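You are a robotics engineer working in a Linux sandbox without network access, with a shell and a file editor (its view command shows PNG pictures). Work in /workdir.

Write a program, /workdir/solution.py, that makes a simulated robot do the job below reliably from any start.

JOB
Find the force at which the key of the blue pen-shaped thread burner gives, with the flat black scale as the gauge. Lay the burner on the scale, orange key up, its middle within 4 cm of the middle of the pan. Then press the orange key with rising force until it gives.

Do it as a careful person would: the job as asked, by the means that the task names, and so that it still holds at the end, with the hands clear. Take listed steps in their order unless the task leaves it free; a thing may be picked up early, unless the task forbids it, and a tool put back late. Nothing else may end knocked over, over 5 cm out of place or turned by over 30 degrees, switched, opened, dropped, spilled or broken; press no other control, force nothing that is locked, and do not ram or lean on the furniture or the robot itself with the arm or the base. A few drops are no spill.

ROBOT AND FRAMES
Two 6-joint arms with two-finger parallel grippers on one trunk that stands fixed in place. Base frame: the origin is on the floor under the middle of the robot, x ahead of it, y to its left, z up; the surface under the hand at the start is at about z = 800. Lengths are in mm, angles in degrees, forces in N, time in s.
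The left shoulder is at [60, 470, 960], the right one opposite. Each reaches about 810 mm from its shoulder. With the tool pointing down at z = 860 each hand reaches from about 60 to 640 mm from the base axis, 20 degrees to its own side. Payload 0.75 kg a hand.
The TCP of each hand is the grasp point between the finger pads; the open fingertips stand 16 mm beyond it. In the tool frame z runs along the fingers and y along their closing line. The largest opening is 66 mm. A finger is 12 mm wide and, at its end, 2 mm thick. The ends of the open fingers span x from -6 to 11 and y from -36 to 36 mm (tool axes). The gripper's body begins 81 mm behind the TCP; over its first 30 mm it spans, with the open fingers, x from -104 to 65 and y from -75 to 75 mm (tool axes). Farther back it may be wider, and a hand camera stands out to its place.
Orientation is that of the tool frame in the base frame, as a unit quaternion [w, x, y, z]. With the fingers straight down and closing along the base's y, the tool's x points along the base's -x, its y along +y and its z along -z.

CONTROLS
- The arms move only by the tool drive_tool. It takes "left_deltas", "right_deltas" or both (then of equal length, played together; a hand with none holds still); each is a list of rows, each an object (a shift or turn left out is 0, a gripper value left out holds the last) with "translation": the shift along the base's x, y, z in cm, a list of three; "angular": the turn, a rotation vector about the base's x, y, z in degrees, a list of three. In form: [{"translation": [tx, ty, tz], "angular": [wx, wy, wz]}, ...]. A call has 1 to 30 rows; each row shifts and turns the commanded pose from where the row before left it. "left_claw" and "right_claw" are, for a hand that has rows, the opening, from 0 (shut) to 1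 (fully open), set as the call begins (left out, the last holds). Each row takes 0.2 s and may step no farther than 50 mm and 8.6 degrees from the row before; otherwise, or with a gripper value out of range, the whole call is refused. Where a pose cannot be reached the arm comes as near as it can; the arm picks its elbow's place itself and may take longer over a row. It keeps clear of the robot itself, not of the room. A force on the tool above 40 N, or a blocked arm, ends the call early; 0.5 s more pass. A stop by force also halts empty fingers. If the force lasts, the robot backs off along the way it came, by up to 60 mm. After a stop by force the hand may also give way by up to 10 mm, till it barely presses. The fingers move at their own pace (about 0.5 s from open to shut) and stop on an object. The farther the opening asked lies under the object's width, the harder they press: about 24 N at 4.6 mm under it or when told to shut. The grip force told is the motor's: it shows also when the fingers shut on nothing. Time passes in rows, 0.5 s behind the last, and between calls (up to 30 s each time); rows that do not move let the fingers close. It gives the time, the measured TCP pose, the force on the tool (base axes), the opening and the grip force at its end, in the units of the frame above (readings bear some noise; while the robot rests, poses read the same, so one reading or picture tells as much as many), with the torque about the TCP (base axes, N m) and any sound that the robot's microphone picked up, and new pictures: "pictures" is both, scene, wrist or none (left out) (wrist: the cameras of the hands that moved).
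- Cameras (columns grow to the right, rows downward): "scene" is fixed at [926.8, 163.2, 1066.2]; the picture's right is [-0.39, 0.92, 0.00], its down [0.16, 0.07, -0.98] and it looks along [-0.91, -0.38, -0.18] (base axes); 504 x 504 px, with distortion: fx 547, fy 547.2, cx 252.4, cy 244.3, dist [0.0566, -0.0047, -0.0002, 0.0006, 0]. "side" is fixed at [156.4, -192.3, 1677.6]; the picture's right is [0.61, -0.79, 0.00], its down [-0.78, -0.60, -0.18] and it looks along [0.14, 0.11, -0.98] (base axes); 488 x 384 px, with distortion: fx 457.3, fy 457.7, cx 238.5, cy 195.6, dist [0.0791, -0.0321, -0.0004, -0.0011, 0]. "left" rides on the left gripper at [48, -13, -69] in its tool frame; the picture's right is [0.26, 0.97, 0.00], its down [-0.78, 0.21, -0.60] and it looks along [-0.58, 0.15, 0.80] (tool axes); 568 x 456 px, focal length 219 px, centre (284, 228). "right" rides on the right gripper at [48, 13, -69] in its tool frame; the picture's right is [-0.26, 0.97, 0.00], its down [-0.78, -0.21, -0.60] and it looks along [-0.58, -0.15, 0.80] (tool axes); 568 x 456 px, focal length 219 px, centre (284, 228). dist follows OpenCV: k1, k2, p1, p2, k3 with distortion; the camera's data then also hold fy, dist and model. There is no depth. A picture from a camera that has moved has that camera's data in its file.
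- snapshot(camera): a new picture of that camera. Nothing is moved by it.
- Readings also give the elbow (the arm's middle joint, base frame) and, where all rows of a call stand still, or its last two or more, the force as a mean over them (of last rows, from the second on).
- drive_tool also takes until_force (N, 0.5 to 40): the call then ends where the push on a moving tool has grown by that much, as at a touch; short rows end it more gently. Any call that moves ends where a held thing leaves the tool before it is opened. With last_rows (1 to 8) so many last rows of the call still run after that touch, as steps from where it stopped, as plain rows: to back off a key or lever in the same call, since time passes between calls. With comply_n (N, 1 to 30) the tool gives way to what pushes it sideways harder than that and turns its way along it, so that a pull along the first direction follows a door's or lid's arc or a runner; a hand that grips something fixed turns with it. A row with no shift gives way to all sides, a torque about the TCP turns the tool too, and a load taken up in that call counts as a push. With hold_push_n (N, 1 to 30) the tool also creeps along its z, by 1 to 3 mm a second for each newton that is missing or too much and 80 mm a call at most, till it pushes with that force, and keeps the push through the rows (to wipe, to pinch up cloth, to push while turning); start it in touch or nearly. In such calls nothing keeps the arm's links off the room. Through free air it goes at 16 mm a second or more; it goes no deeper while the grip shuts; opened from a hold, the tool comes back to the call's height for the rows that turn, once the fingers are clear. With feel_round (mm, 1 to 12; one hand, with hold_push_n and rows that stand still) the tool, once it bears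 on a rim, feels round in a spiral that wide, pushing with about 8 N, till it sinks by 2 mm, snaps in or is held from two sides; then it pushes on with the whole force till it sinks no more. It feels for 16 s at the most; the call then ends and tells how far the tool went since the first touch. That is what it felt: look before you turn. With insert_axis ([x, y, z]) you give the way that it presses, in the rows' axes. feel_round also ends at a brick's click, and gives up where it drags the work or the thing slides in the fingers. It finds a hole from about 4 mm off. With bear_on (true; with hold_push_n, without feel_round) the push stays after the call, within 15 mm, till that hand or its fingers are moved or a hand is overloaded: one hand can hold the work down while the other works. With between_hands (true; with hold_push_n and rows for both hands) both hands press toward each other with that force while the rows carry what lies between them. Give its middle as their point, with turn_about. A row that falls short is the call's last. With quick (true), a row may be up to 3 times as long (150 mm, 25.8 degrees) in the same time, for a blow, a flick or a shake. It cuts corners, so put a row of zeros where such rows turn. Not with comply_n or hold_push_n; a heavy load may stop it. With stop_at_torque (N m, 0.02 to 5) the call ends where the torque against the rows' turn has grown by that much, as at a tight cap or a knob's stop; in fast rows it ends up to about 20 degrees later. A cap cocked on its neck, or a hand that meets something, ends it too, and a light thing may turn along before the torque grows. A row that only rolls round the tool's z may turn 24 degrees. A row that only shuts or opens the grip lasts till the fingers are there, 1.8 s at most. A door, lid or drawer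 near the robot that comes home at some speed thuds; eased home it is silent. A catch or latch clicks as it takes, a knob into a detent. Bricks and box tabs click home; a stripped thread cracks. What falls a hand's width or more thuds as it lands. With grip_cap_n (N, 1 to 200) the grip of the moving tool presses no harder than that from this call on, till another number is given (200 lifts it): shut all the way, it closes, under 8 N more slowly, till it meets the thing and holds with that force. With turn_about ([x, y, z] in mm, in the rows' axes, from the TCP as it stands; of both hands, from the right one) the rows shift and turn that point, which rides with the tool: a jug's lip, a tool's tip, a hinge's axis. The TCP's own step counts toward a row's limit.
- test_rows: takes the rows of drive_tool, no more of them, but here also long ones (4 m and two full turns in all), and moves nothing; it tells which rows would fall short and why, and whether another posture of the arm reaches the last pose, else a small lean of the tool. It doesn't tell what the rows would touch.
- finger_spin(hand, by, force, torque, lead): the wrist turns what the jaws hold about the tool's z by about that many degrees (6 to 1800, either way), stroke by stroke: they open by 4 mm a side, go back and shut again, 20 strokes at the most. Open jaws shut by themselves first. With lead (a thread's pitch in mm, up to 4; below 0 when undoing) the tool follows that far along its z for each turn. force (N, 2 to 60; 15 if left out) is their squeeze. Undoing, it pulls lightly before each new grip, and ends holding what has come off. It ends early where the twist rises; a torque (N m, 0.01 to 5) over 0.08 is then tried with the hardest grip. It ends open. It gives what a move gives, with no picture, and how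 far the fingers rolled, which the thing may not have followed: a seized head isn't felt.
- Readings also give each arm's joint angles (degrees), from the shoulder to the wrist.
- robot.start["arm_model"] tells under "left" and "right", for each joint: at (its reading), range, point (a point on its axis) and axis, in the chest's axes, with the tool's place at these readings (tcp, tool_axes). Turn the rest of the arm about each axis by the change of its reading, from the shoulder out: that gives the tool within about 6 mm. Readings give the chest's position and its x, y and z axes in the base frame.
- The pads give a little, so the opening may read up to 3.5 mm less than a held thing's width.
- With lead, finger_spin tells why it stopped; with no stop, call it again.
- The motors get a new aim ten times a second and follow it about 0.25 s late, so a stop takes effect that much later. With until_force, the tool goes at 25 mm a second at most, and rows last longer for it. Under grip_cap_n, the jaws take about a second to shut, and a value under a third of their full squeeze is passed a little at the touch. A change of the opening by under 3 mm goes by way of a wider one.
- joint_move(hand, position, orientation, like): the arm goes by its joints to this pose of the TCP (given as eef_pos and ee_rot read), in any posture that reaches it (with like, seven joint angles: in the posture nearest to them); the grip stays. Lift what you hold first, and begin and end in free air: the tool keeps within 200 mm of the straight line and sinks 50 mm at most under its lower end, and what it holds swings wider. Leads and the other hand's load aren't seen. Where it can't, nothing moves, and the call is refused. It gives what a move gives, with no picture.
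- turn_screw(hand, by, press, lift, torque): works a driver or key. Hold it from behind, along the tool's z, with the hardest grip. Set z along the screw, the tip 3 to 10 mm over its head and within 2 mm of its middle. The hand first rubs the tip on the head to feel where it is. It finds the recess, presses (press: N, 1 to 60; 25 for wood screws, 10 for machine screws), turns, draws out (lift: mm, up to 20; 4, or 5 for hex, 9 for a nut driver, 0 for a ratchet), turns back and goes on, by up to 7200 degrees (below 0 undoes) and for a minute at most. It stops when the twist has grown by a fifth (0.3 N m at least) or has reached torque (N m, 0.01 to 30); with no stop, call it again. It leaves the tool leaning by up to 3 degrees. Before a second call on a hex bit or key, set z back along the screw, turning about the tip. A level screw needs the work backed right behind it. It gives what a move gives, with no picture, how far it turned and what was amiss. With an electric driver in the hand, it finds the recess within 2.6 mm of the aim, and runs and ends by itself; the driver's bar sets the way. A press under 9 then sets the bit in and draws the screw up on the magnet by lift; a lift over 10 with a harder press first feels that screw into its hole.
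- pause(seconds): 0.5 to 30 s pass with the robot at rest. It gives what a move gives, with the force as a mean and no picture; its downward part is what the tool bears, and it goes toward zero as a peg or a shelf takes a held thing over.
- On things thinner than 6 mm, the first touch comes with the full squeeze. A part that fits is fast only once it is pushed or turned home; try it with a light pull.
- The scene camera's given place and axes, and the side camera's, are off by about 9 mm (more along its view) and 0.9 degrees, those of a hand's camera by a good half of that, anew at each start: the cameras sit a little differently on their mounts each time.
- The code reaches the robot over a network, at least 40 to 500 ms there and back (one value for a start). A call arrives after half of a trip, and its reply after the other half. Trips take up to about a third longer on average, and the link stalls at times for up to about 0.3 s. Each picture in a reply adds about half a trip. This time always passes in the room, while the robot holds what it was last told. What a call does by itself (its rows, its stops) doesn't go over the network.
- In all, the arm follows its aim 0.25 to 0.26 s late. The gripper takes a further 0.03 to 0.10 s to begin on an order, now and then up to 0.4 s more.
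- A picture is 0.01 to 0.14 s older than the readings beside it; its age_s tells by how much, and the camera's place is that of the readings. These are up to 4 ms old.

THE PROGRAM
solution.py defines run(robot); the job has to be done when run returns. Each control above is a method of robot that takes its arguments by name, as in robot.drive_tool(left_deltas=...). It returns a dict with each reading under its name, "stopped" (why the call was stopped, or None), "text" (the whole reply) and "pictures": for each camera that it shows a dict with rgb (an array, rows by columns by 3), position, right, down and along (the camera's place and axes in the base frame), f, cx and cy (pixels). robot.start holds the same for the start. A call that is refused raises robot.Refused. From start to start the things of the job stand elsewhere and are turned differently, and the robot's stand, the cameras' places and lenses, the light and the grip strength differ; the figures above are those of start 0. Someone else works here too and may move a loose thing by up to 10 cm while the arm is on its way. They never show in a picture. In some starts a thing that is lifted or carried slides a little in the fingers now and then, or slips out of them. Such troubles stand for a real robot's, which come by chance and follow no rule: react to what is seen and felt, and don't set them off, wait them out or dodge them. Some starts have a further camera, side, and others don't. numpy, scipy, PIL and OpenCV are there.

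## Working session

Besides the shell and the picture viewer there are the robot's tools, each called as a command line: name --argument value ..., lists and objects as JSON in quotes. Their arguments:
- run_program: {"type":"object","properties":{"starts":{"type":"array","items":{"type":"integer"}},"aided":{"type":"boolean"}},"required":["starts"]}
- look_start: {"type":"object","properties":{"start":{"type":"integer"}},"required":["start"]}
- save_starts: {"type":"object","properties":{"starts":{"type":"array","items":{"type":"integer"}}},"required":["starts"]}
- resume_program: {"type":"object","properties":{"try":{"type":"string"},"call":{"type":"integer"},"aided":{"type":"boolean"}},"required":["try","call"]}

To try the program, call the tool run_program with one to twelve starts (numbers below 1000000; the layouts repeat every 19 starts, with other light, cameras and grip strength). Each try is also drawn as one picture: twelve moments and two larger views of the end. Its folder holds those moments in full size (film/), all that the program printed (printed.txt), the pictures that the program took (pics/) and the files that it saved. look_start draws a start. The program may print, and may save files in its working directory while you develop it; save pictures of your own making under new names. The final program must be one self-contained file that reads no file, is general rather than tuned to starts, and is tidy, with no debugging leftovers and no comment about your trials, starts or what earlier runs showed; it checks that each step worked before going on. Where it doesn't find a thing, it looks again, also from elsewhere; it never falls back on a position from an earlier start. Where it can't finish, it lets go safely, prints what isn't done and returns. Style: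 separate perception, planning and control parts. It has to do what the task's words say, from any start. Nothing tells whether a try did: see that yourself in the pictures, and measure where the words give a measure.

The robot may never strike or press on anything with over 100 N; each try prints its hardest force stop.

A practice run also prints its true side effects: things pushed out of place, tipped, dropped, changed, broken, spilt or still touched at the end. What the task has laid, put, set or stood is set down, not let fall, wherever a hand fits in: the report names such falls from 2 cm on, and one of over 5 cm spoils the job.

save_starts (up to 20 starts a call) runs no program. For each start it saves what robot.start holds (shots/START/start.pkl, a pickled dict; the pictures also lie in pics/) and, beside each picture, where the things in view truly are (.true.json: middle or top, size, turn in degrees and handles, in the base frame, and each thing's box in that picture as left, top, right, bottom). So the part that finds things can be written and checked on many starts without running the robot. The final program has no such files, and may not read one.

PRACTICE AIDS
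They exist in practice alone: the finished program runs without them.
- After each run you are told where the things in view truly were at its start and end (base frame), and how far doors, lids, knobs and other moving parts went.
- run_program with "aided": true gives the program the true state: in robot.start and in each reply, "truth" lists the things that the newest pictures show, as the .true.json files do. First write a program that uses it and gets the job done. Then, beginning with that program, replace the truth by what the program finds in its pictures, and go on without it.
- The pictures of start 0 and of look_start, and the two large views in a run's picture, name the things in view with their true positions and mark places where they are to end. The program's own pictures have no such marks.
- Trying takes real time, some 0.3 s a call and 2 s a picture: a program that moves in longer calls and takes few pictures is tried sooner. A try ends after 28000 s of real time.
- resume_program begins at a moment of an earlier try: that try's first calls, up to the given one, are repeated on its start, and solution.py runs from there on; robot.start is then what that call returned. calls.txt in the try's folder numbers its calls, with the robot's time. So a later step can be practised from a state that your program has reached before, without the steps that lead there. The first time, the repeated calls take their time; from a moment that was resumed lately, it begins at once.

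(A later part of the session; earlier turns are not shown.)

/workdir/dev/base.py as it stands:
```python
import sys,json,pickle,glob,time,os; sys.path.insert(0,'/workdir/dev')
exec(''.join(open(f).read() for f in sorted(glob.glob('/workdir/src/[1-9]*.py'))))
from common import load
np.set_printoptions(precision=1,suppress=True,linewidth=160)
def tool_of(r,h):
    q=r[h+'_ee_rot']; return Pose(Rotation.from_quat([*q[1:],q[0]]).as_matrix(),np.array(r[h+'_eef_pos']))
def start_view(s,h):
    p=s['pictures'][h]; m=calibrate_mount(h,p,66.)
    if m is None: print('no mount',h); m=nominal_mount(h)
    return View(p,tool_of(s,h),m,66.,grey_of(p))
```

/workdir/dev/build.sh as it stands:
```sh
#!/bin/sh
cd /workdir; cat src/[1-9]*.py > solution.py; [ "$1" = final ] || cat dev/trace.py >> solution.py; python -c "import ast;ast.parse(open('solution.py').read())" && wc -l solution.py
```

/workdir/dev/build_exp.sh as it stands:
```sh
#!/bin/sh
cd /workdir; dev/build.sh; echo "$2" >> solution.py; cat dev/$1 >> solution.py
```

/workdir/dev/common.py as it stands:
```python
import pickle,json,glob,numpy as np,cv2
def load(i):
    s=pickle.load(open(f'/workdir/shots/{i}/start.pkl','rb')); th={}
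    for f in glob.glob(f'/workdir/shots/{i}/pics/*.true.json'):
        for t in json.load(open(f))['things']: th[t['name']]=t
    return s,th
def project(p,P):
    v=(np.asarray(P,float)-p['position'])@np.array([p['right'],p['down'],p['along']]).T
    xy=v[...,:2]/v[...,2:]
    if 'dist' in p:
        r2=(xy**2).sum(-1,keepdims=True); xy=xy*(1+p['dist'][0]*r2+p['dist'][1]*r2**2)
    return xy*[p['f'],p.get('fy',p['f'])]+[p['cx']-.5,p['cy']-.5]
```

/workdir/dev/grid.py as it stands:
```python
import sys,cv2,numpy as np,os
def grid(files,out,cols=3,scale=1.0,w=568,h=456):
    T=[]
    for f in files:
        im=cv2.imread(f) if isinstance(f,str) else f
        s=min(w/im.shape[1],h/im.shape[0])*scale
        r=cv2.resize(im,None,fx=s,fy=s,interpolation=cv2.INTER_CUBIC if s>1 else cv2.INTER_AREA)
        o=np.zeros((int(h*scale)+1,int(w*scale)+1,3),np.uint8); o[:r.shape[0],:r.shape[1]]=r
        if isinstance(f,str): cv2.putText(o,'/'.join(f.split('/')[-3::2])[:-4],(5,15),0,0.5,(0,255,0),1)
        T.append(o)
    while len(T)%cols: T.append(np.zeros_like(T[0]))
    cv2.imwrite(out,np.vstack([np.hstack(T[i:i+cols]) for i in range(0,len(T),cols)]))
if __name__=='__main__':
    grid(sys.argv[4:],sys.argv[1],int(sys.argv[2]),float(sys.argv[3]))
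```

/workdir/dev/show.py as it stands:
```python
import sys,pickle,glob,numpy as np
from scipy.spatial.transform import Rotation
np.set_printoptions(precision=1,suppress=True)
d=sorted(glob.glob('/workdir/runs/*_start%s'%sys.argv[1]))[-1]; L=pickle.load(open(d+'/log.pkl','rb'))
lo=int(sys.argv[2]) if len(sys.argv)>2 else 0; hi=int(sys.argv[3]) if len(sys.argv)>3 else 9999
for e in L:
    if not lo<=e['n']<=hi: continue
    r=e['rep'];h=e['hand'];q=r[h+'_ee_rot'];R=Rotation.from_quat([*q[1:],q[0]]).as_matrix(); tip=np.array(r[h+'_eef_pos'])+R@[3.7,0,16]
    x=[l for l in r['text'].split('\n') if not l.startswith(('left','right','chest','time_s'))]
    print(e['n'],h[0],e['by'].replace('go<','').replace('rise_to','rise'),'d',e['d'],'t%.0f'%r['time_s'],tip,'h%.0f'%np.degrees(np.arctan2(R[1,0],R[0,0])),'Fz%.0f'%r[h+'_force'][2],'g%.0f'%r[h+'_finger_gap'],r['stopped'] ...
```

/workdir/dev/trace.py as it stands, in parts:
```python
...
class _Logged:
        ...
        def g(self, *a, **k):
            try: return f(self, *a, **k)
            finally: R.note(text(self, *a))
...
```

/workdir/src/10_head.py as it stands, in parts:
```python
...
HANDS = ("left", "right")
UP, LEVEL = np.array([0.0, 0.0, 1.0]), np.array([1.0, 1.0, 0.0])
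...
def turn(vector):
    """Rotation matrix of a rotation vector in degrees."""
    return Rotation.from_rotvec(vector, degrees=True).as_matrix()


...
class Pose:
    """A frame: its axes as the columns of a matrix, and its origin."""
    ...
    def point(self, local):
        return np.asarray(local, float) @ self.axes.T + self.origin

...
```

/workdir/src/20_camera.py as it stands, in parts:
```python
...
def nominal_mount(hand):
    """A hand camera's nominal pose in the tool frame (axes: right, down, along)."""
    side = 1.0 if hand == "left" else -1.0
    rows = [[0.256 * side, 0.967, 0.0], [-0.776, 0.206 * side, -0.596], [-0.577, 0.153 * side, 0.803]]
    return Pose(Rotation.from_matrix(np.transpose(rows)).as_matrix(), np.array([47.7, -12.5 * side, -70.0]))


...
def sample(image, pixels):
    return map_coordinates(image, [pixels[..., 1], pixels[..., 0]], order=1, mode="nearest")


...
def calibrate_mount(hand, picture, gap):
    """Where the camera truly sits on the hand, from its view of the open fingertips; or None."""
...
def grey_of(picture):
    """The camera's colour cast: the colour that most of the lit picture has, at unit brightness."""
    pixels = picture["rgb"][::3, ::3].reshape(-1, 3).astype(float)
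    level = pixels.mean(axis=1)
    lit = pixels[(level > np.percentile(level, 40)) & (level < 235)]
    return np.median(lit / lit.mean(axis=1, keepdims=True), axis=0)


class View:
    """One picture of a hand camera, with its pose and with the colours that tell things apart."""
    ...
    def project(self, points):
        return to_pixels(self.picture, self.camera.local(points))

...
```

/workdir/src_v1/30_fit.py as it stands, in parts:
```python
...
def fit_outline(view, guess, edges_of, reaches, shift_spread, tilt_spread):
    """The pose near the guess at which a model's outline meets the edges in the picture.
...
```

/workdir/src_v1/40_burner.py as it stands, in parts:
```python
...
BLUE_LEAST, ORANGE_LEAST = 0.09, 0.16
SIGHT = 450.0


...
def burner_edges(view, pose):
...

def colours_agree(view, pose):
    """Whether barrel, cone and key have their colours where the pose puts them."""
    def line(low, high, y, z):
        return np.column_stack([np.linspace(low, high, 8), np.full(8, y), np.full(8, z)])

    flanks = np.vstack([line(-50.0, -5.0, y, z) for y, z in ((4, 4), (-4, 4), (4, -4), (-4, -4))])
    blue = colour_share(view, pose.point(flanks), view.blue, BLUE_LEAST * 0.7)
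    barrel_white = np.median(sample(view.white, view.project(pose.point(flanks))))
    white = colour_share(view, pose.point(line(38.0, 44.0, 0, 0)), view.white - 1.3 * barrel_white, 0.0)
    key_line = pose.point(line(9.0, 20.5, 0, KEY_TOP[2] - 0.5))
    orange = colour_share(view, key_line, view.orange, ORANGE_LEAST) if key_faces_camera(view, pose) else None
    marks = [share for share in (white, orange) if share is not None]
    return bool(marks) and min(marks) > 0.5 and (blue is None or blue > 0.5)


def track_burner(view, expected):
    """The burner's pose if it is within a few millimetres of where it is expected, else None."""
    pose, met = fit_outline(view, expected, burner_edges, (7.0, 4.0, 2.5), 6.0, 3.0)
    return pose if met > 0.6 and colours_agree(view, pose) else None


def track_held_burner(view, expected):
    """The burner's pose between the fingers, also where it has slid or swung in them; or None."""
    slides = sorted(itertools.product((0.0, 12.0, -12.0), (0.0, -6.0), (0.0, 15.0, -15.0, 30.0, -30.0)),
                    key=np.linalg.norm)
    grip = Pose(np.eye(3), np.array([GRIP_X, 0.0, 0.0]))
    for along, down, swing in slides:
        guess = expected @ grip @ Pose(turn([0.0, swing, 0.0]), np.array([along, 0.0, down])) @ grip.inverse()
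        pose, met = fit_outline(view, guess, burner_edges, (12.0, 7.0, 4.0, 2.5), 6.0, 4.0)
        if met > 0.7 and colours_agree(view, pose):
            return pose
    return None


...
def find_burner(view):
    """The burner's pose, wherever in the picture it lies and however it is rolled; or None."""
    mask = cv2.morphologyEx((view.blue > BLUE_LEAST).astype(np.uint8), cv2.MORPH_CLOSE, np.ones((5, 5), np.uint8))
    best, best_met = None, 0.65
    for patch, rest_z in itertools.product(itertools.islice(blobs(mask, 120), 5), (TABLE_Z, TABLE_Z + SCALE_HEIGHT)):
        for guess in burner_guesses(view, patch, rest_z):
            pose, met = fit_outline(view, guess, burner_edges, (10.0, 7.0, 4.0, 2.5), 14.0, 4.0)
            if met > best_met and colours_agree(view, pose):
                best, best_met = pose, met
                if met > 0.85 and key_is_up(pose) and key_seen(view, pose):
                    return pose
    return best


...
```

run_program --starts '[21,49]'

```text
start 21: the program ran to its end; ended at 109 s after 71 calls; force stops 0; side effects: none; picture: runs/010_start21/film.png
truly, at the start (base frame, mm): thread burner middle [260.0, -354.0, 809.0], turned 177.0 degrees; tea scale pan top [368.0, -37.0, 818.0], turned -90.0 degrees; thread burner key middle [245.0, -353.0, 821.0], slid to -0.0 (shut 0.0, open 2.0); tea scale middle [350.0, -37.0, 809.0], turned -90.0 degrees; tea scale tare button middle [264.0, -92.0, 819.0], slid to -0.0 (shut 0.0, open 2.0); first tassel lock tip middle [535.0, -61.0, 841.0], turned to 1.1 degrees (shut -80.0, open 80.0); second tassel lock tip middle [537.0, -69.0, 843.0], turned to 0.1 degrees (shut -80.0, open 80.0); third tassel lock tip middle [536.0, -76.0, 842.0], turned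 to 0.1 degrees (shut -80.0, open 80.0); fourth tassel lock tip middle [539.0, -83.0, 842.0], turned to 0.0 degrees (shut -80.0, open 80.0); fifth tassel lock tip middle [538.0, -91.0, 840.0], turned to 0.0 degrees (shut -80.0, open 80.0); first tassel lock middle [569.0, -73.0, 857.0], turned to -0.1 degrees (shut -80.0, open 80.0); second tassel lock middle [569.0, -77.0, 858.0], turned to -0.1 degrees (shut -80.0, open 80.0); third tassel lock middle [568.0, -82.0, 858.0], turned to -0.1 degrees (shut -80.0, open 80.0); fourth tassel lock middle [568.0, -87.0, 858.0], turned to -0.1 degrees (shut -80.0, open 80.0); fifth tassel lock middle [568.0, -91.0, 857.0], turned to -0.1 degrees (shut -80.0, open 80.0); tassel middle [595.0, -89.0, 858.0], turned to 0.0 degrees (shut -70.0, open 70.0)
truly, at the end (base frame, mm): thread burner middle [392.0, -37.0, 827.0], turned -140.0 degrees; tea scale pan top [368.0, -37.0, 818.0], turned -90.0 degrees; thread burner key middle [381.0, -47.0, 839.0], slid to -0.0 (shut 0.0, open 2.0); pencil middle [430.0, -277.0, 804.0], turned -90.0 degrees; pendant bead middle [533.0, -414.0, 805.0], turned to -0.6 degrees (shut -80.0, open 80.0); filigree pendant middle [543.0, -426.0, 801.0], turned -52.0 degrees; craft drawer middle [418.0, -400.0, 694.0], slid to 0.0 (shut 0.0, open 320.0); tea cloth middle [563.0, 382.0, 803.0], its own corners [[485.0, 471.0, 804.0], [479.0, 304.0, 803.0], [637.0, 296.0, 803.0], [642.0, 464.0, 803.0]], 100% lying open; tea scale tare button middle [264.0, -92.0, 819.0], slid to -0.0 (shut 0.0, open 2.0); yellow paper sheet middle [585.0, -420.0, 800.0], its own corners [[480.0, -272.0, 801.0], [480.0, -568.0, 800.0], [690.0, -568.0, 800.0], [690.0, -272.0, 800.0]], 100% lying open; burgundy satin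 cord middle [592.0, -428.0, 802.0]; tea spoon middle [560.0, 530.0, 807.0], turned -4.0 degrees; tea scale middle [350.0, -37.0, 809.0], turned -90.0 degrees; fifth tassel lock tip middle [538.0, -91.0, 840.0], turned to 0.0 degrees (shut -80.0, open 80.0); fourth tassel lock tip middle [539.0, -83.0, 842.0], turned to 0.0 degrees (shut -80.0, open 80.0); third tassel lock tip middle [536.0, -76.0, 842.0], turned to 0.1 degrees (shut -80.0, open 80.0)
truly, parts that move: thread burner key slides from 0 (shut) to 2 (open) mm: -0 at the start, -0 to -0 on the way, -0 at the end; tea scale tare button slides from 0 (shut) to 2 (open) mm: -0 at the start, -0 to -0 on the way, -0 at the end; first tassel lock tip turns from -80 (shut) to 80 (open) degrees: 1.1 at the start, 1.1 to 1.1 on the way, 1.1 at the end; second tassel lock tip turns from -80 (shut) to 80 (open) degrees: 0.1 at the start, 0.1 to 0.1 on the way, 0.1 at the end; third tassel lock tip turns from -80 (shut) to 80 (open) degrees: 0.1 at the start, 0.1 to 0.1 on the way, 0.1 at the end; fourth tassel lock tip turns from -80 (shut) to 80 (open) degrees: 0 at the start, 0 to 0 on the way, 0 at the end; fifth tassel lock tip turns from -80 (shut) to 80 (open) degrees: 0 at the start, 0 to 0 on the way, 0 at the end; first tassel lock turns from -80 (shut) to 80 (open) degrees: -0.1 at the start, -0.1 to -0.1 on the way, -0.1 at the end
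Looking again, as the burner is not where it was.
Looking again, as the burner is not where it was.
Looking again, as the burner does not lie as it did.
Looking again, as the burner is not where it was.
Looking again, as the burner is not where it was.
Looking again, as the burner is not where it was.
Giving up, as exp limit.
Not done: the burner was not seen to lie key up in the middle of the pan.
Not done: the key was not pressed until it gave, so its force is not known.

start 49: the program ran to its end; ended at 109 s after 63 calls; force stops 0; side effects: none; picture: runs/010_start49/film.png
truly, at the start (base frame, mm): thread burner middle [326.0, -191.0, 809.0], turned 155.0 degrees; tea scale pan top [418.0, 23.0, 818.0], turned -90.0 degrees; thread burner key middle [312.0, -185.0, 821.0], slid to -0.0 (shut 0.0, open 2.0); tea scale tare button middle [314.0, -32.0, 819.0], slid to -0.0 (shut 0.0, open 2.0); tea scale middle [400.0, 23.0, 809.0], turned -90.0 degrees; pencil middle [480.0, -217.0, 804.0], turned -90.0 degrees; first tassel lock tip middle [585.0, -61.0, 841.0], turned to 1.1 degrees (shut -80.0, open 80.0); second tassel lock tip middle [587.0, -69.0, 843.0], turned to 0.1 degrees (shut -80.0, open 80.0); third tassel lock tip middle [586.0, -76.0, 842.0], turned to 0.1 degrees (shut -80.0, open 80.0); fourth tassel lock tip middle [589.0, -84.0, 842.0], turned to 0.0 degrees (shut -80.0, open 80.0); fifth tassel lock tip middle [588.0, -91.0, 840.0], turned to 0.0 degrees (shut -80.0, open 80.0); first tassel lock middle [619.0, -73.0, 857.0], turned to -0.1 degrees (shut -80.0, open 80.0); second tassel lock middle [619.0, -78.0, 858.0], turned to -0.1 degrees (shut -80.0, open 80.0); third tassel lock middle [618.0, -82.0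, 858.0], turned to -0.1 degrees (shut -80.0, open 80.0); fourth tassel lock middle [618.0, -87.0, 858.0], turned to -0.1 degrees (shut -80.0, open 80.0); fifth tassel lock middle [618.0, -91.0, 857.0], turned to -0.1 degrees (shut -80.0, open 80.0)
truly, at the end (base frame, mm): thread burner middle [378.0, -8.0, 827.0], turned -140.0 degrees; tea scale pan top [418.0, 23.0, 818.0], turned -90.0 degrees; thread burner key middle [366.0, -17.0, 839.0], slid to -0.0 (shut 0.0, open 2.0); pencil middle [480.0, -217.0, 804.0], turned -90.0 degrees; pendant bead middle [583.0, -414.0, 805.0], turned to -0.6 degrees (shut -80.0, open 80.0); filigree pendant middle [592.0, -426.0, 801.0], turned -52.0 degrees; tea cloth middle [613.0, 382.0, 803.0], its own corners [[535.0, 471.0, 804.0], [529.0, 304.0, 803.0], [687.0, 296.0, 803.0], [692.0, 463.0, 803.0]], 100% lying open; yellow paper sheet middle [635.0, -420.0, 800.0], its own corners [[530.0, -272.0, 801.0], [530.0, -569.0, 800.0], [740.0, -569.0, 800.0], [740.0, -272.0, 800.0]], 100% lying open; tea scale tare button middle [314.0, -32.0, 819.0], slid to -0.0 (shut 0.0, open 2.0); burgundy satin cord middle [642.0, -428.0, 802.0]; tea scale middle [400.0, 23.0, 809.0], turned -90.0 degrees; fifth tassel lock tip middle [588.0, -91.0, 840.0], turned to 0.0 degrees (shut -80.0, open 80.0)
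truly, parts that move: thread burner key slides from 0 (shut) to 2 (open) mm: -0 at the start, -0 to -0 on the way, -0 at the end; tea scale tare button slides from 0 (shut) to 2 (open) mm: -0 at the start, -0 to -0 on the way, -0 at the end; first tassel lock tip turns from -80 (shut) to 80 (open) degrees: 1.1 at the start, 1.1 to 1.1 on the way, 1.1 at the end; second tassel lock tip turns from -80 (shut) to 80 (open) degrees: 0.1 at the start, 0.1 to 0.1 on the way, 0.1 at the end; third tassel lock tip turns from -80 (shut) to 80 (open) degrees: 0.1 at the start, 0.1 to 0.1 on the way, 0.1 at the end; fourth tassel lock tip turns from -80 (shut) to 80 (open) degrees: 0 at the start, 0 to 0 on the way, 0 at the end; fifth tassel lock tip turns from -80 (shut) to 80 (open) degrees: 0 at the start, 0 to 0 on the way, 0 at the end; first tassel lock turns from -80 (shut) to 80 (open) degrees: -0.1 at the start, -0.1 to -0.1 on the way, -0.1 at the end
Looking again, as the burner does not lie as it did.
Looking again, as the burner is not where it was.
Looking again, as the burner is not where it was.
Looking again, as the burner is not where it was.
Looking again, as the burner is not where it was.
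Looking again, as the burner is not where it was.
Giving up, as exp limit.
Not done: the burner was not seen to lie key up in the middle of the pan.
Not done: the key was not pressed until it gave, so its force is not known.
```

```bash
cd /workdir && python dev/show.py 21 19 52 | cut -c1-170 | sed 's/<next_step<_next_step//; s/<_next_step//'; cat > dev/pic.py <<'E'
import sys,glob,pickle,os; sys.path.insert(0,'/workdir/dev')
from grid import grid
def picfile(d,n):
    L=pickle.load(open(d+'/log.pkl','rb')); k=0
    return [f for f in glob.glob(d+'/pics/*.png') if os.path.basename(f).startswith('%03d_'%n)]
if __name__=='__main__':
    d=sorted(glob.glob('/workdir/runs/*_start%s'%sys.argv[1]))[-1]
    fs=[f for n in sys.argv[4:] for f in picfile(d,int(n))]
    grid(fs,'/tmp/g.png',int(sys.argv[2]),float(sys.argv[3]))
E
ls runs/010_start21/pics | tr '\n' ' '
```

```text
19 r set_down<move_burner d [ 0.  0. -2.] t35 [399.  -16.5 820.7] h-142 Fz4 g18  H [20.   0.1 -9.6] h0 p-3 r-1 u19.4 S [281.2 -24.8 821. ] h-2 p2 r1 0.00=0
20 r set_down<move_burner d [ 0.  0. -2.] t36 [399.1 -16.6 819.7] h-142 Fz4 g18  H [20.   0.1 -9.6] h0 p-3 r-1 u18.4 S [281.2 -24.8 821. ] h-2 p2 r1 0.00=0
21 r set_down<move_burner d [ 0.  0. -2.] t38 [399.4 -16.5 817.9] h-142 Fz2 g18  H [20.   0.1 -9.6] h0 p-3 r-1 u16.6 S [281.2 -24.8 821. ] h-2 p2 r1 0.00=0
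22 r set_down<move_burner d [ 0.  0. -2.] t39 [399.8 -15.7 817.5] h-142 Fz6 g18  H [20.   0.1 -9.5] h0 p-3 r-1 u16.1 S [281.2 -24.8 821. ] h-2 p2 r1 0.00=0
23 r set_down<move_burner d [ 0.  0. -2.] t40 [400.2 -15.2 817.2] h-142 Fz9 g18  H [20.   0.1 -9.6] h0 p-3 r-1 u15.5 S [281.2 -24.8 821. ] h-2 p2 r1 0.00=0
24 r let_move_burner d [0. 0. 0.] t42 [400.5 -14.7 815.7] h-142 Fz6 g44 
25 r rise<let_go d [ 0.   0.  63.3] t43 [395.6 -20.  853.1] h-142 Fz-8 g44 
26 r rise<let_go d [ 4.8  5.3 25.9] t44 [402.6 -10.5 898.2] h-142 Fz-6 g44 
27 r look<let_move_burner d [0. 0. 0.] t45 [402.7 -10.5 898.3] h-142 Fz-4 g44  B [390.7 -21.6 823.5] h-142 p-10 r-3 S [281.2 -24.8 821. ] h-2 p2 r1 0.00=0 found B [390.7 
28 r travel<pick_up d [-40.5 -33.7 -13.3] t46 [363.3 -47.4 872. ] h-142 Fz0 g26  B [390.  -24.8 828.5] h-142 p-3 r-2
29 r pick_up<roll_burner d [-16.3  17.4 -22.1] t48 [350.9 -34.5 867.8] h-141 Fz-1 g26  B [388.8 -21.1 827. ] h-141 p-4 r-4
30 r pick_up<roll_burner d [ -0.2   1.6 -17.9] t49 [353.  -30.8 855.1] h-141 Fz6 g26  B [386.9 -20.9 827.5] h-140 p-4 r-6
31 r pick_up<roll_burner d [-4.  -2.3 -4.4] t50 [347.5 -36.1 836.1] h-140 Fz0 g26  B None
32 r let_free_hand d [0. 0. 0.] t52 [347.3 -36.3 836.1] h-140 Fz-1 g26 
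33 r rise<let_go d [-15.8  19.1  42.9] t53 [332.9 -15.8 887.8] h-140 Fz-4 g26 
34 r look<let_free_hand d [0. 0. 0.] t54 [332.8 -15.4 888.3] h-140 Fz-3 g26  found B [386.9 -18.5 830.5] h-141 p-3 r-8 S [281.2 -24.8 821. ] h-2 p2 r1
35 r travel<pick_up d [ 30.5 -32.6  -1.1] t56 [356.9 -42.9 869.8] h-141 Fz1 g26  B [390.1 -25.  828.1] h-142 p-3 r-3
36 r pick_up<roll_burner d [ -9.8  12.7 -20.3] t58 [351.6 -36.2 867.1] h-141 Fz-2 g26  B [388.3 -21.5 826.9] h-141 p-4 r-3
37 r pick_up<roll_burner d [ -1.3   3.1 -17. ] t59 [351.3 -31.5 853.5] h-141 Fz5 g26  B [386.3 -21.2 827.9] h-140 p-3 r-6
38 r pick_up<roll_burner d [  7.3 -14.2 -30. ] t61 [353.7 -43.2 820.7] h-140 Fz7 g26  B None
39 r let_free_hand d [0. 0. 0.] t62 [353.7 -43.2 820.7] h-140 Fz6 g26 
40 r rise<let_go d [-21.5  26.   58.3] t64 [336.2 -20.4 877.4] h-140 Fz-3 g26 
41 r look<let_free_hand d [0. 0. 0.] t64 [336.2 -19.5 878. ] h-140 Fz-3 g26  found B [387.  -19.  829.3] h-141 p-3 r-8 S [281.2 -24.8 821. ] h-2 p2 r1
42 r travel<pick_up d [ 27.3 -29.1   9.2] t66 [356.7 -43.3 869. ] h-141 Fz-0 g26  B [390.3 -24.9 827.6] h-142 p-3 r-3
43 r pick_up<roll_burner d [ -9.3  13.2 -20.2] t68 [353.9 -36.5 868.1] h-141 Fz-2 g26  B [388.9 -21.2 827.2] h-141 p-4 r-4
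44 r pick_up<roll_burner d [ -3.1   3.4 -18. ] t70 [353.5 -31.5 853.4] h-141 Fz6 g26  B [386.7 -21.1 827.4] h-140 p-3 r-6
45 r pick_up<roll_burner d [-4.7 -1.8 -2.7] t71 [348.4 -35.3 840. ] h-140 Fz2 g26  B [382.3 -19.9 831.8] h-143 p-0 r-93
46 r let_free_hand d [0. 0. 0.] t72 [348.2 -35.5 839.8] h-140 Fz1 g26 
47 r rise<let_go d [-14.4  17.4  39.2] t74 [333.2 -17.3 886.2] h-140 Fz-3 g26 
48 r look<let_free_hand d [0. 0. 0.] t74 [333.2 -16.9 886.4] h-140 Fz-3 g26  found B [387.  -18.9 830. ] h-141 p-3 r-7 S [281.2 -24.8 821. ] h-2 p2 r1
49 r travel<pick_up d [ 30.3 -31.5   0.8] t76 [356.3 -43.2 868.2] h-141 Fz-0 g26  B [389.6 -25.3 828.3] h-142 p-2 r-3
50 r pick_up<roll_burner d [ -9.7  12.7 -18.1] t78 [352.4 -37.3 868.6] h-141 Fz-2 g26  B [389.1 -21.3 826.9] h-141 p-4 r-3
51 r pick_up<roll_burner d [ -1.4   4.2 -18.7] t79 [352.8 -32.7 853.1] h-141 Fz4 g26  B [386.5 -21.1 827.6] h-140 p-3 r-6
52 r pick_up<roll_burner d [  6.  -12.9 -29.8] t81 [356.6 -41.5 824.8] h-140 Fz10 g27  B None
000_left.json 000_left.png 000_right.json 000_right.png 000_scene.json 000_scene.png 000_side.json 000_side.png 002_right.json 002_right.png 004_right.json 004_right.png 005_right.json 005_right.png 006_right.json 006_right.png 008_right.json 008_right.png 009_right.json 009_right.png 010_right.json 010_right.png 012_right.json 012_right.png 013_right.json 013_right.png 014_right.json 014_right.png 015_right.json 015_right.png 017_right.json 017_right.png 018_right.json 018_right.png 019_right.json 019_right.png 021_right.json 021_right.png 022_right.json 022_right.png 023_right.json 023_right.png 024_right.json 024_right.png 025_right.json 025_right.png 027_right.json 027_right.png 028_right.json 028_right.png 029_right.json 029_right.png 034_right.json 034_right.png 035_right.json 035_right.png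 036_right.json 036_right.png 038_right.json 038_right.png 039_right.json 039_right.png 043_right.json 043_right.png 044_right.json 044_right.png 045_right.json 045_right.png 046_right.json 046_right.png 048_right.json 048_right.png 051_right.json 051_right.png 053_right.json 053_right.png 054_right.json 054_right.png 055_right.json 055_right.png 057_right.json 057_right.png 060_right.json 060_right.png 061_right.json 061_right.png 063_right.json 063_right.png 064_right.json 064_right.png 065_right.json 065_right.png 069_right.json 069_right.png 071_right.json 071_right.png 072_right.json 072_right.png 074_right.json 074_right.png 075_right.json 075_right.png 079_right.json 079_right.png 080_right.json 080_right.png 081_right.json 081_right.png 082_right.json 082_right.png 084_right.json 084_right.png 087_right.json 087_right.png 
```

```bash
cd /workdir && cat > dev/pic.py <<'E'
import sys,glob,pickle,os; sys.path.insert(0,'/workdir/dev')
from grid import grid
def picfiles(d):
    L=pickle.load(open(d+'/log.pkl','rb'))
    fs=sorted(f for f in glob.glob(d+'/pics/*.png') if not os.path.basename(f).startswith('000_'))
    ns=[e['n'] for e in L if e['pics']]
    assert len(fs)==len(ns),(len(fs),len(ns))
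    return L,dict(zip(ns,fs))
def latest(start): return start if '/' in str(start) else sorted(glob.glob('/workdir/runs/*_start%s'%start))[-1]
if __name__=='__main__':
    L,F=picfiles(latest(sys.argv[1]))
    grid([F[int(n)] for n in sys.argv[4:]],'/tmp/g.png',int(sys.argv[2]),float(sys.argv[3]))
E
python dev/pic.py 21 3 0.8 28 30 31 38 45 52
```

```text
(no output)
```

View /tmp/g.png

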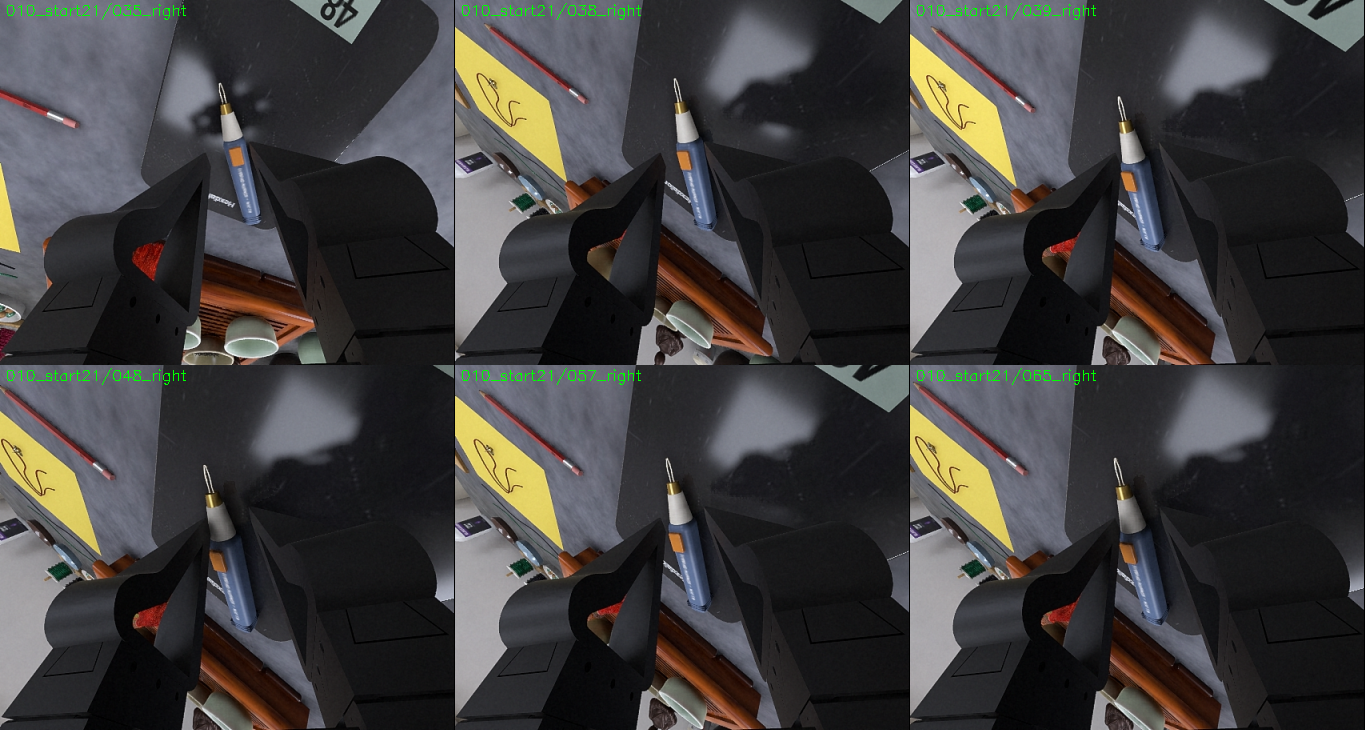

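```bash
cd /workdir && cat >> dev/base.py <<'E'
import re
from pic import picfiles,latest
class Replay:
    def __init__(s,start):
        s.d=latest(start); s.L,s.F=picfiles(s.d); s.m={}
        for h in HANDS:
            p=json.load(open(s.d+'/pics/000_%s.json'%h)); p['rgb']=cv2.imread(s.d+'/pics/000_%s.png'%h)[...,::-1]
            e=[e for e in s.L if h in e['pics']]
            if e: p.update({k:e[0]['pics'][h][k] for k in('f','cx','cy')})
            else: continue
            s.m[h]=(calibrate_mount(h,p,66.) or nominal_mount(h),grey_of(p))
    def view(s,n):
        e=s.L[n-1];h=e['hand'];p=dict(e['pics'][h]);p['rgb']=cv2.imread(s.F[n])[...,::-1]
        return View(p,tool_of(e['rep'],h),s.m[h][0],e['rep'][h+'_finger_gap'],s.m[h][1])
    def pose(s,n,k='B'):
        t=[x for x in s.L[n-1]['notes'] if x.startswith(k) or x.startswith('found')][0]
        t=t[t.index(k+' ['):]
        v=[float(x) for x in re.findall(r'-?\d+\.?\d*',t)][:6]
        return Pose(turn(UP*v[3])@turn([0,-v[4],0])@turn([v[5],0,0]),np.array(v[:3]))
def show(p): return None if p is None else '%s h%.0f p%.0f r%.0f'%(p.origin,p.heading,p.pitch,p.roll)
def draw(v,pose,z=2):
    im=cv2.resize(np.ascontiguousarray(v.picture['rgb'][...,::-1]),None,fx=z,fy=z,interpolation=cv2.INTER_CUBIC)
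    for part,pts,pix,nrm in burner_edges(v,pose):
        for q in pix: cv2.circle(im,tuple(int(round((a+.5)*z)) for a in q),1,(0,255,0),-1)
    return im
E
cat > dev/t10.py <<'E'
exec(open('/workdir/dev/base.py').read())
from grid import grid
R=Replay(21);ims=[]
for n in (31,38,45,52):
    v=R.view(n);g=R.pose(n-1)
    pose,met=fit_outline(v,g,burner_edges,(7.,4.,2.5),6.,3.)
    line=lambda lo,hi,y,z:np.column_stack([np.linspace(lo,hi,8),np.full(8,y),np.full(8,z)])
    fl=np.vstack([line(-50.0,-5.0,y,z) for y,z in((4,4),(-4,4),(4,-4),(-4,-4))])
    print(n,show(pose),met,colours_agree(v,pose),'barrel white',np.median(sample(v.white,v.project(pose.point(fl))))*255,'cone',sample(v.white,v.project(pose.point(line(38,44,0,0))))*255,'blue',sample(v.blue,v.project(pose.point(line(38,44,0,0))))*100)
    ims.append(draw(v,pose,3)[300:1100,600:1200])
cv2.imwrite('/tmp/g.png',cv2.resize(np.hstack(ims),None,fx=.55,fy=.55,interpolation=cv2.INTER_AREA))
E
python dev/t10.py
```

```text
31 [385.3 -21.9 827.5] h-141 p-3 r-8 0.9281045751633987 False barrel white 135.73184 cone [164.5 165.1 167.4 164.8 166.7 170.3 169.4 168.2] blue [-4. -4. -4. -4. -4. -4. -4. -4.]
38 [384.9 -22.7 827. ] h-141 p-3 r-8 0.9281045751633987 False barrel white 120.40446 cone [104.3 106.7 109.2 112.6 113.  116.2 117.6 117.9] blue [-4. -4. -4. -4. -4. -4. -4. -4.]
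45 [385.4 -21.5 827.7] h-141 p-3 r-8 0.925 False barrel white 127.02862 cone [158.8 160.1 161.4 162.4 161.1 162.6 163.  162.6] blue [-4. -4. -4. -4. -4. -4. -4. -4.]
52 [386.6 -23.8 827. ] h-140 p-3 r-8 0.91875 False barrel white 122.034874 cone [117.7 122.3 126.4 127.4 129.4 131.6 130.9 131.2] blue [-4. -4. -4. -4. -4. -4. -4. -4.]
```

View /tmp/g.png

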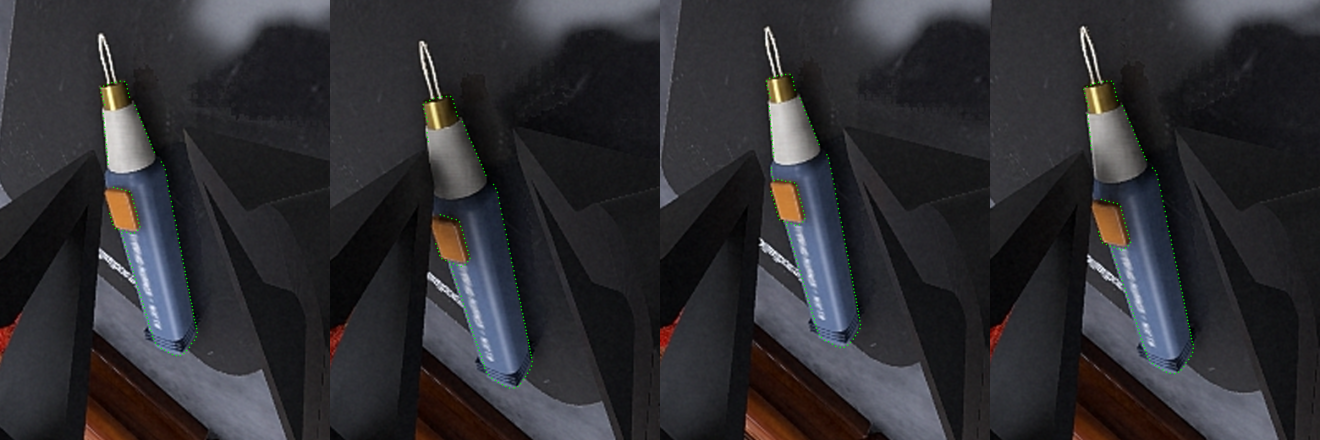

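```bash
cd /workdir && python - <<'E'
p='src/40_burner.py'
s=open(p).read()
s=s.replace('''def colours_agree(view, pose):
    """Whether barrel, cone and key have their colours where the pose puts them."""''','''def colours_agree(view, pose, cone_brightness):
    """Whether barrel, cone and key have their colours where the pose puts them."""''')
s=s.replace("view.white - 1.3 * barrel_white","view.white - cone_brightness * barrel_white")
s=s.replace("met > 0.6 and colours_agree(view, pose)","met > 0.6 and colours_agree(view, pose, CONE_SHADED)")
s=s.replace("met > 0.7 and colours_agree(view, pose)","met > 0.7 and colours_agree(view, pose, CONE_SHADED)")
s=s.replace("met > best_met and colours_agree(view, pose)","met > best_met and colours_agree(view, pose, CONE_LIT)")
s=s.replace("SIGHT = 450.0\n","CONE_LIT, CONE_SHADED = 1.3, 0.4    # the cone's least brightness, as a share of the barrel's\nSIGHT = 450.0\n")
open(p,'w').write(s)
E
dev/build_exp.sh exp_roll.py "EXP_ROLLS, EXP_WAY, EXP_STOP, EXP_MAX = 1, 1.0, True, 7"
```

```text
1332 solution.py
```

run_program --starts '[21,49]'

```text
start 21: the program ran to its end; ended at 165 s after 110 calls; force stops 0; side effects: none; picture: runs/011_start21/film.png
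truly, at the start (base frame, mm): thread burner middle [260.0, -354.0, 809.0], turned 177.0 degrees; tea scale pan top [368.0, -37.0, 818.0], turned -90.0 degrees; thread burner key middle [245.0, -353.0, 821.0], slid to -0.0 (shut 0.0, open 2.0); tea scale middle [350.0, -37.0, 809.0], turned -90.0 degrees; tea scale tare button middle [264.0, -92.0, 819.0], slid to -0.0 (shut 0.0, open 2.0); first tassel lock tip middle [535.0, -61.0, 841.0], turned to 1.1 degrees (shut -80.0, open 80.0); second tassel lock tip middle [537.0, -69.0, 843.0], turned to 0.1 degrees (shut -80.0, open 80.0); third tassel lock tip middle [536.0, -76.0, 842.0], turned to 0.1 degrees (shut -80.0, open 80.0); fourth tassel lock tip middle [539.0, -83.0, 842.0], turned to 0.0 degrees (shut -80.0, open 80.0); fifth tassel lock tip middle [538.0, -91.0, 840.0], turned to 0.0 degrees (shut -80.0, open 80.0); first tassel lock middle [569.0, -73.0, 857.0], turned to -0.1 degrees (shut -80.0, open 80.0); second tassel lock middle [569.0, -77.0, 858.0], turned to -0.1 degrees (shut -80.0, open 80.0); third tassel lock middle [568.0, -82.0, 858.0], turned to -0.1 degrees (shut -80.0, open 80.0); fourth tassel lock middle [568.0, -87.0, 858.0], turned to -0.1 degrees (shut -80.0, open 80.0); fifth tassel lock middle [568.0, -91.0, 857.0], turned to -0.1 degrees (shut -80.0, open 80.0); tassel middle [595.0, -89.0, 858.0], turned to 0.0 degrees (shut -70.0, open 70.0)
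truly, at the end (base frame, mm): thread burner middle [393.0, -40.0, 827.0], turned -155.0 degrees; tea scale pan top [366.0, -30.0, 818.0], turned -91.0 degrees; thread burner key middle [384.0, -57.0, 827.0], slid to -0.0 (shut 0.0, open 2.0); pencil middle [430.0, -277.0, 804.0], turned -90.0 degrees; pendant bead middle [533.0, -414.0, 805.0], turned to -0.6 degrees (shut -80.0, open 80.0); filigree pendant middle [543.0, -426.0, 801.0], turned -52.0 degrees; craft drawer middle [418.0, -400.0, 694.0], slid to 0.0 (shut 0.0, open 320.0); tea cloth middle [563.0, 382.0, 803.0], its own corners [[485.0, 471.0, 804.0], [479.0, 304.0, 803.0], [637.0, 296.0, 803.0], [642.0, 464.0, 803.0]], 100% lying open; yellow paper sheet middle [585.0, -420.0, 800.0], its own corners [[480.0, -272.0, 801.0], [480.0, -568.0, 800.0], [690.0, -568.0, 800.0], [690.0, -272.0, 800.0]], 100% lying open; tea scale tare button middle [261.0, -84.0, 819.0], slid to -0.0 (shut 0.0, open 2.0); burgundy satin cord middle [592.0, -428.0, 802.0]; tea spoon middle [560.0, 530.0, 807.0], turned -4.0 degrees; tea scale middle [348.0, -30.0, 809.0], turned -91.0 degrees; fifth tassel lock tip middle [538.0, -91.0, 840.0], turned to 0.0 degrees (shut -80.0, open 80.0); fourth tassel lock tip middle [539.0, -83.0, 842.0], turned to 0.0 degrees (shut -80.0, open 80.0); third tassel lock tip middle [536.0, -76.0, 842.0], turned to 0.1 degrees (shut -80.0, open 80.0)
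truly, parts that move: thread burner key slides from 0 (shut) to 2 (open) mm: -0 at the start, -0 to -0 on the way, -0 at the end; tea scale tare button slides from 0 (shut) to 2 (open) mm: -0 at the start, -0 to -0 on the way, -0 at the end; first tassel lock tip turns from -80 (shut) to 80 (open) degrees: 1.1 at the start, 1.1 to 1.1 on the way, 1.1 at the end; second tassel lock tip turns from -80 (shut) to 80 (open) degrees: 0.1 at the start, 0.1 to 0.1 on the way, 0.1 at the end; third tassel lock tip turns from -80 (shut) to 80 (open) degrees: 0.1 at the start, 0.1 to 0.1 on the way, 0.1 at the end; fourth tassel lock tip turns from -80 (shut) to 80 (open) degrees: 0 at the start, 0 to 0 on the way, 0 at the end; fifth tassel lock tip turns from -80 (shut) to 80 (open) degrees: 0 at the start, 0 to 0 on the way, 0 at the end; first tassel lock turns from -80 (shut) to 80 (open) degrees: -0.1 at the start, -0.1 to -0.1 on the way, -0.1 at the end
Looking again, as the right arm was stopped (stopped in row 6 (right hand): the held thing left the tool; the commanded pose is now the measured one).
step: roll 93 off 177
Looking again, as the right arm was stopped (stopped in row 6 (right hand): the held thing left the tool; the commanded pose is now the measured one).
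step: roll 96 off 112
Looking again, as the fingers did not get over the barrel.
step: roll 94 off 110
Looking again, as the right arm was stopped (stopped in row 6 (right hand): the held thing left the tool; the commanded pose is now the measured one).
step: roll -87 off 14
Looking again, as the burner does not lie as it did.
step: roll 91 off 17
EXP roll -1 -> 97
Giving up, as exp limit.
Not done: the burner was not seen to lie key up in the middle of the pan.
Not done: the key was not pressed until it gave, so its force is not known.

start 49: the program ran to its end; ended at 153 s after 88 calls; force stops 0; side effects: none; picture: runs/011_start49/film.png
truly, at the start (base frame, mm): thread burner middle [326.0, -191.0, 809.0], turned 155.0 degrees; tea scale pan top [418.0, 23.0, 818.0], turned -90.0 degrees; thread burner key middle [312.0, -185.0, 821.0], slid to -0.0 (shut 0.0, open 2.0); tea scale tare button middle [314.0, -32.0, 819.0], slid to -0.0 (shut 0.0, open 2.0); tea scale middle [400.0, 23.0, 809.0], turned -90.0 degrees; pencil middle [480.0, -217.0, 804.0], turned -90.0 degrees; first tassel lock tip middle [585.0, -61.0, 841.0], turned to 1.1 degrees (shut -80.0, open 80.0); second tassel lock tip middle [587.0, -69.0, 843.0], turned to 0.1 degrees (shut -80.0, open 80.0); third tassel lock tip middle [586.0, -76.0, 842.0], turned to 0.1 degrees (shut -80.0, open 80.0); fourth tassel lock tip middle [589.0, -84.0, 842.0], turned to 0.0 degrees (shut -80.0, open 80.0); fifth tassel lock tip middle [588.0, -91.0, 840.0], turned to 0.0 degrees (shut -80.0, open 80.0); first tassel lock middle [619.0, -73.0, 857.0], turned to -0.1 degrees (shut -80.0, open 80.0); second tassel lock middle [619.0, -78.0, 858.0], turned to -0.1 degrees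 (shut -80.0, open 80.0); third tassel lock middle [618.0, -82.0, 858.0], turned to -0.1 degrees (shut -80.0, open 80.0); fourth tassel lock middle [618.0, -87.0, 858.0], turned to -0.1 degrees (shut -80.0, open 80.0); fifth tassel lock middle [618.0, -91.0, 857.0], turned to -0.1 degrees (shut -80.0, open 80.0)
truly, at the end (base frame, mm): thread burner middle [413.0, 24.0, 827.0], turned -87.0 degrees; tea scale pan top [417.0, 23.0, 818.0], turned -90.0 degrees; thread burner key middle [414.0, 10.0, 839.0], slid to -0.0 (shut 0.0, open 2.0); pencil middle [480.0, -217.0, 804.0], turned -90.0 degrees; pendant bead middle [583.0, -414.0, 805.0], turned to -0.6 degrees (shut -80.0, open 80.0); filigree pendant middle [592.0, -426.0, 801.0], turned -52.0 degrees; yellow paper sheet middle [635.0, -420.0, 800.0], its own corners [[530.0, -272.0, 801.0], [530.0, -569.0, 800.0], [740.0, -569.0, 800.0], [740.0, -272.0, 800.0]], 100% lying open; tea scale tare button middle [313.0, -32.0, 819.0], slid to -0.0 (shut 0.0, open 2.0); burgundy satin cord middle [642.0, -428.0, 802.0]; tea scale middle [399.0, 23.0, 809.0], turned -90.0 degrees
truly, parts that move: thread burner key slides from 0 (shut) to 2 (open) mm: -0 at the start, -0 to -0 on the way, -0 at the end; tea scale tare button slides from 0 (shut) to 2 (open) mm: -0 at the start, -0 to -0 on the way, -0 at the end; first tassel lock tip turns from -80 (shut) to 80 (open) degrees: 1.1 at the start, 1.1 to 1.1 on the way, 1.1 at the end; second tassel lock tip turns from -80 (shut) to 80 (open) degrees: 0.1 at the start, 0.1 to 0.1 on the way, 0.1 at the end; third tassel lock tip turns from -80 (shut) to 80 (open) degrees: 0.1 at the start, 0.1 to 0.1 on the way, 0.1 at the end; fourth tassel lock tip turns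 from -80 (shut) to 80 (open) degrees: 0 at the start, 0 to 0 on the way, 0 at the end; fifth tassel lock tip turns from -80 (shut) to 80 (open) degrees: 0 at the start, 0 to 0 on the way, 0 at the end; first tassel lock turns from -80 (shut) to 80 (open) degrees: -0.1 at the start, -0.1 to -0.1 on the way, -0.1 at the end
Looking again, as the burner does not lie as it did.
EXP roll -1 -> -94
step: roll -94 off 59
step: roll -0 off 53
step: roll 1 off 5
Not done: the key was not pressed until it gave, so its force is not known.
```

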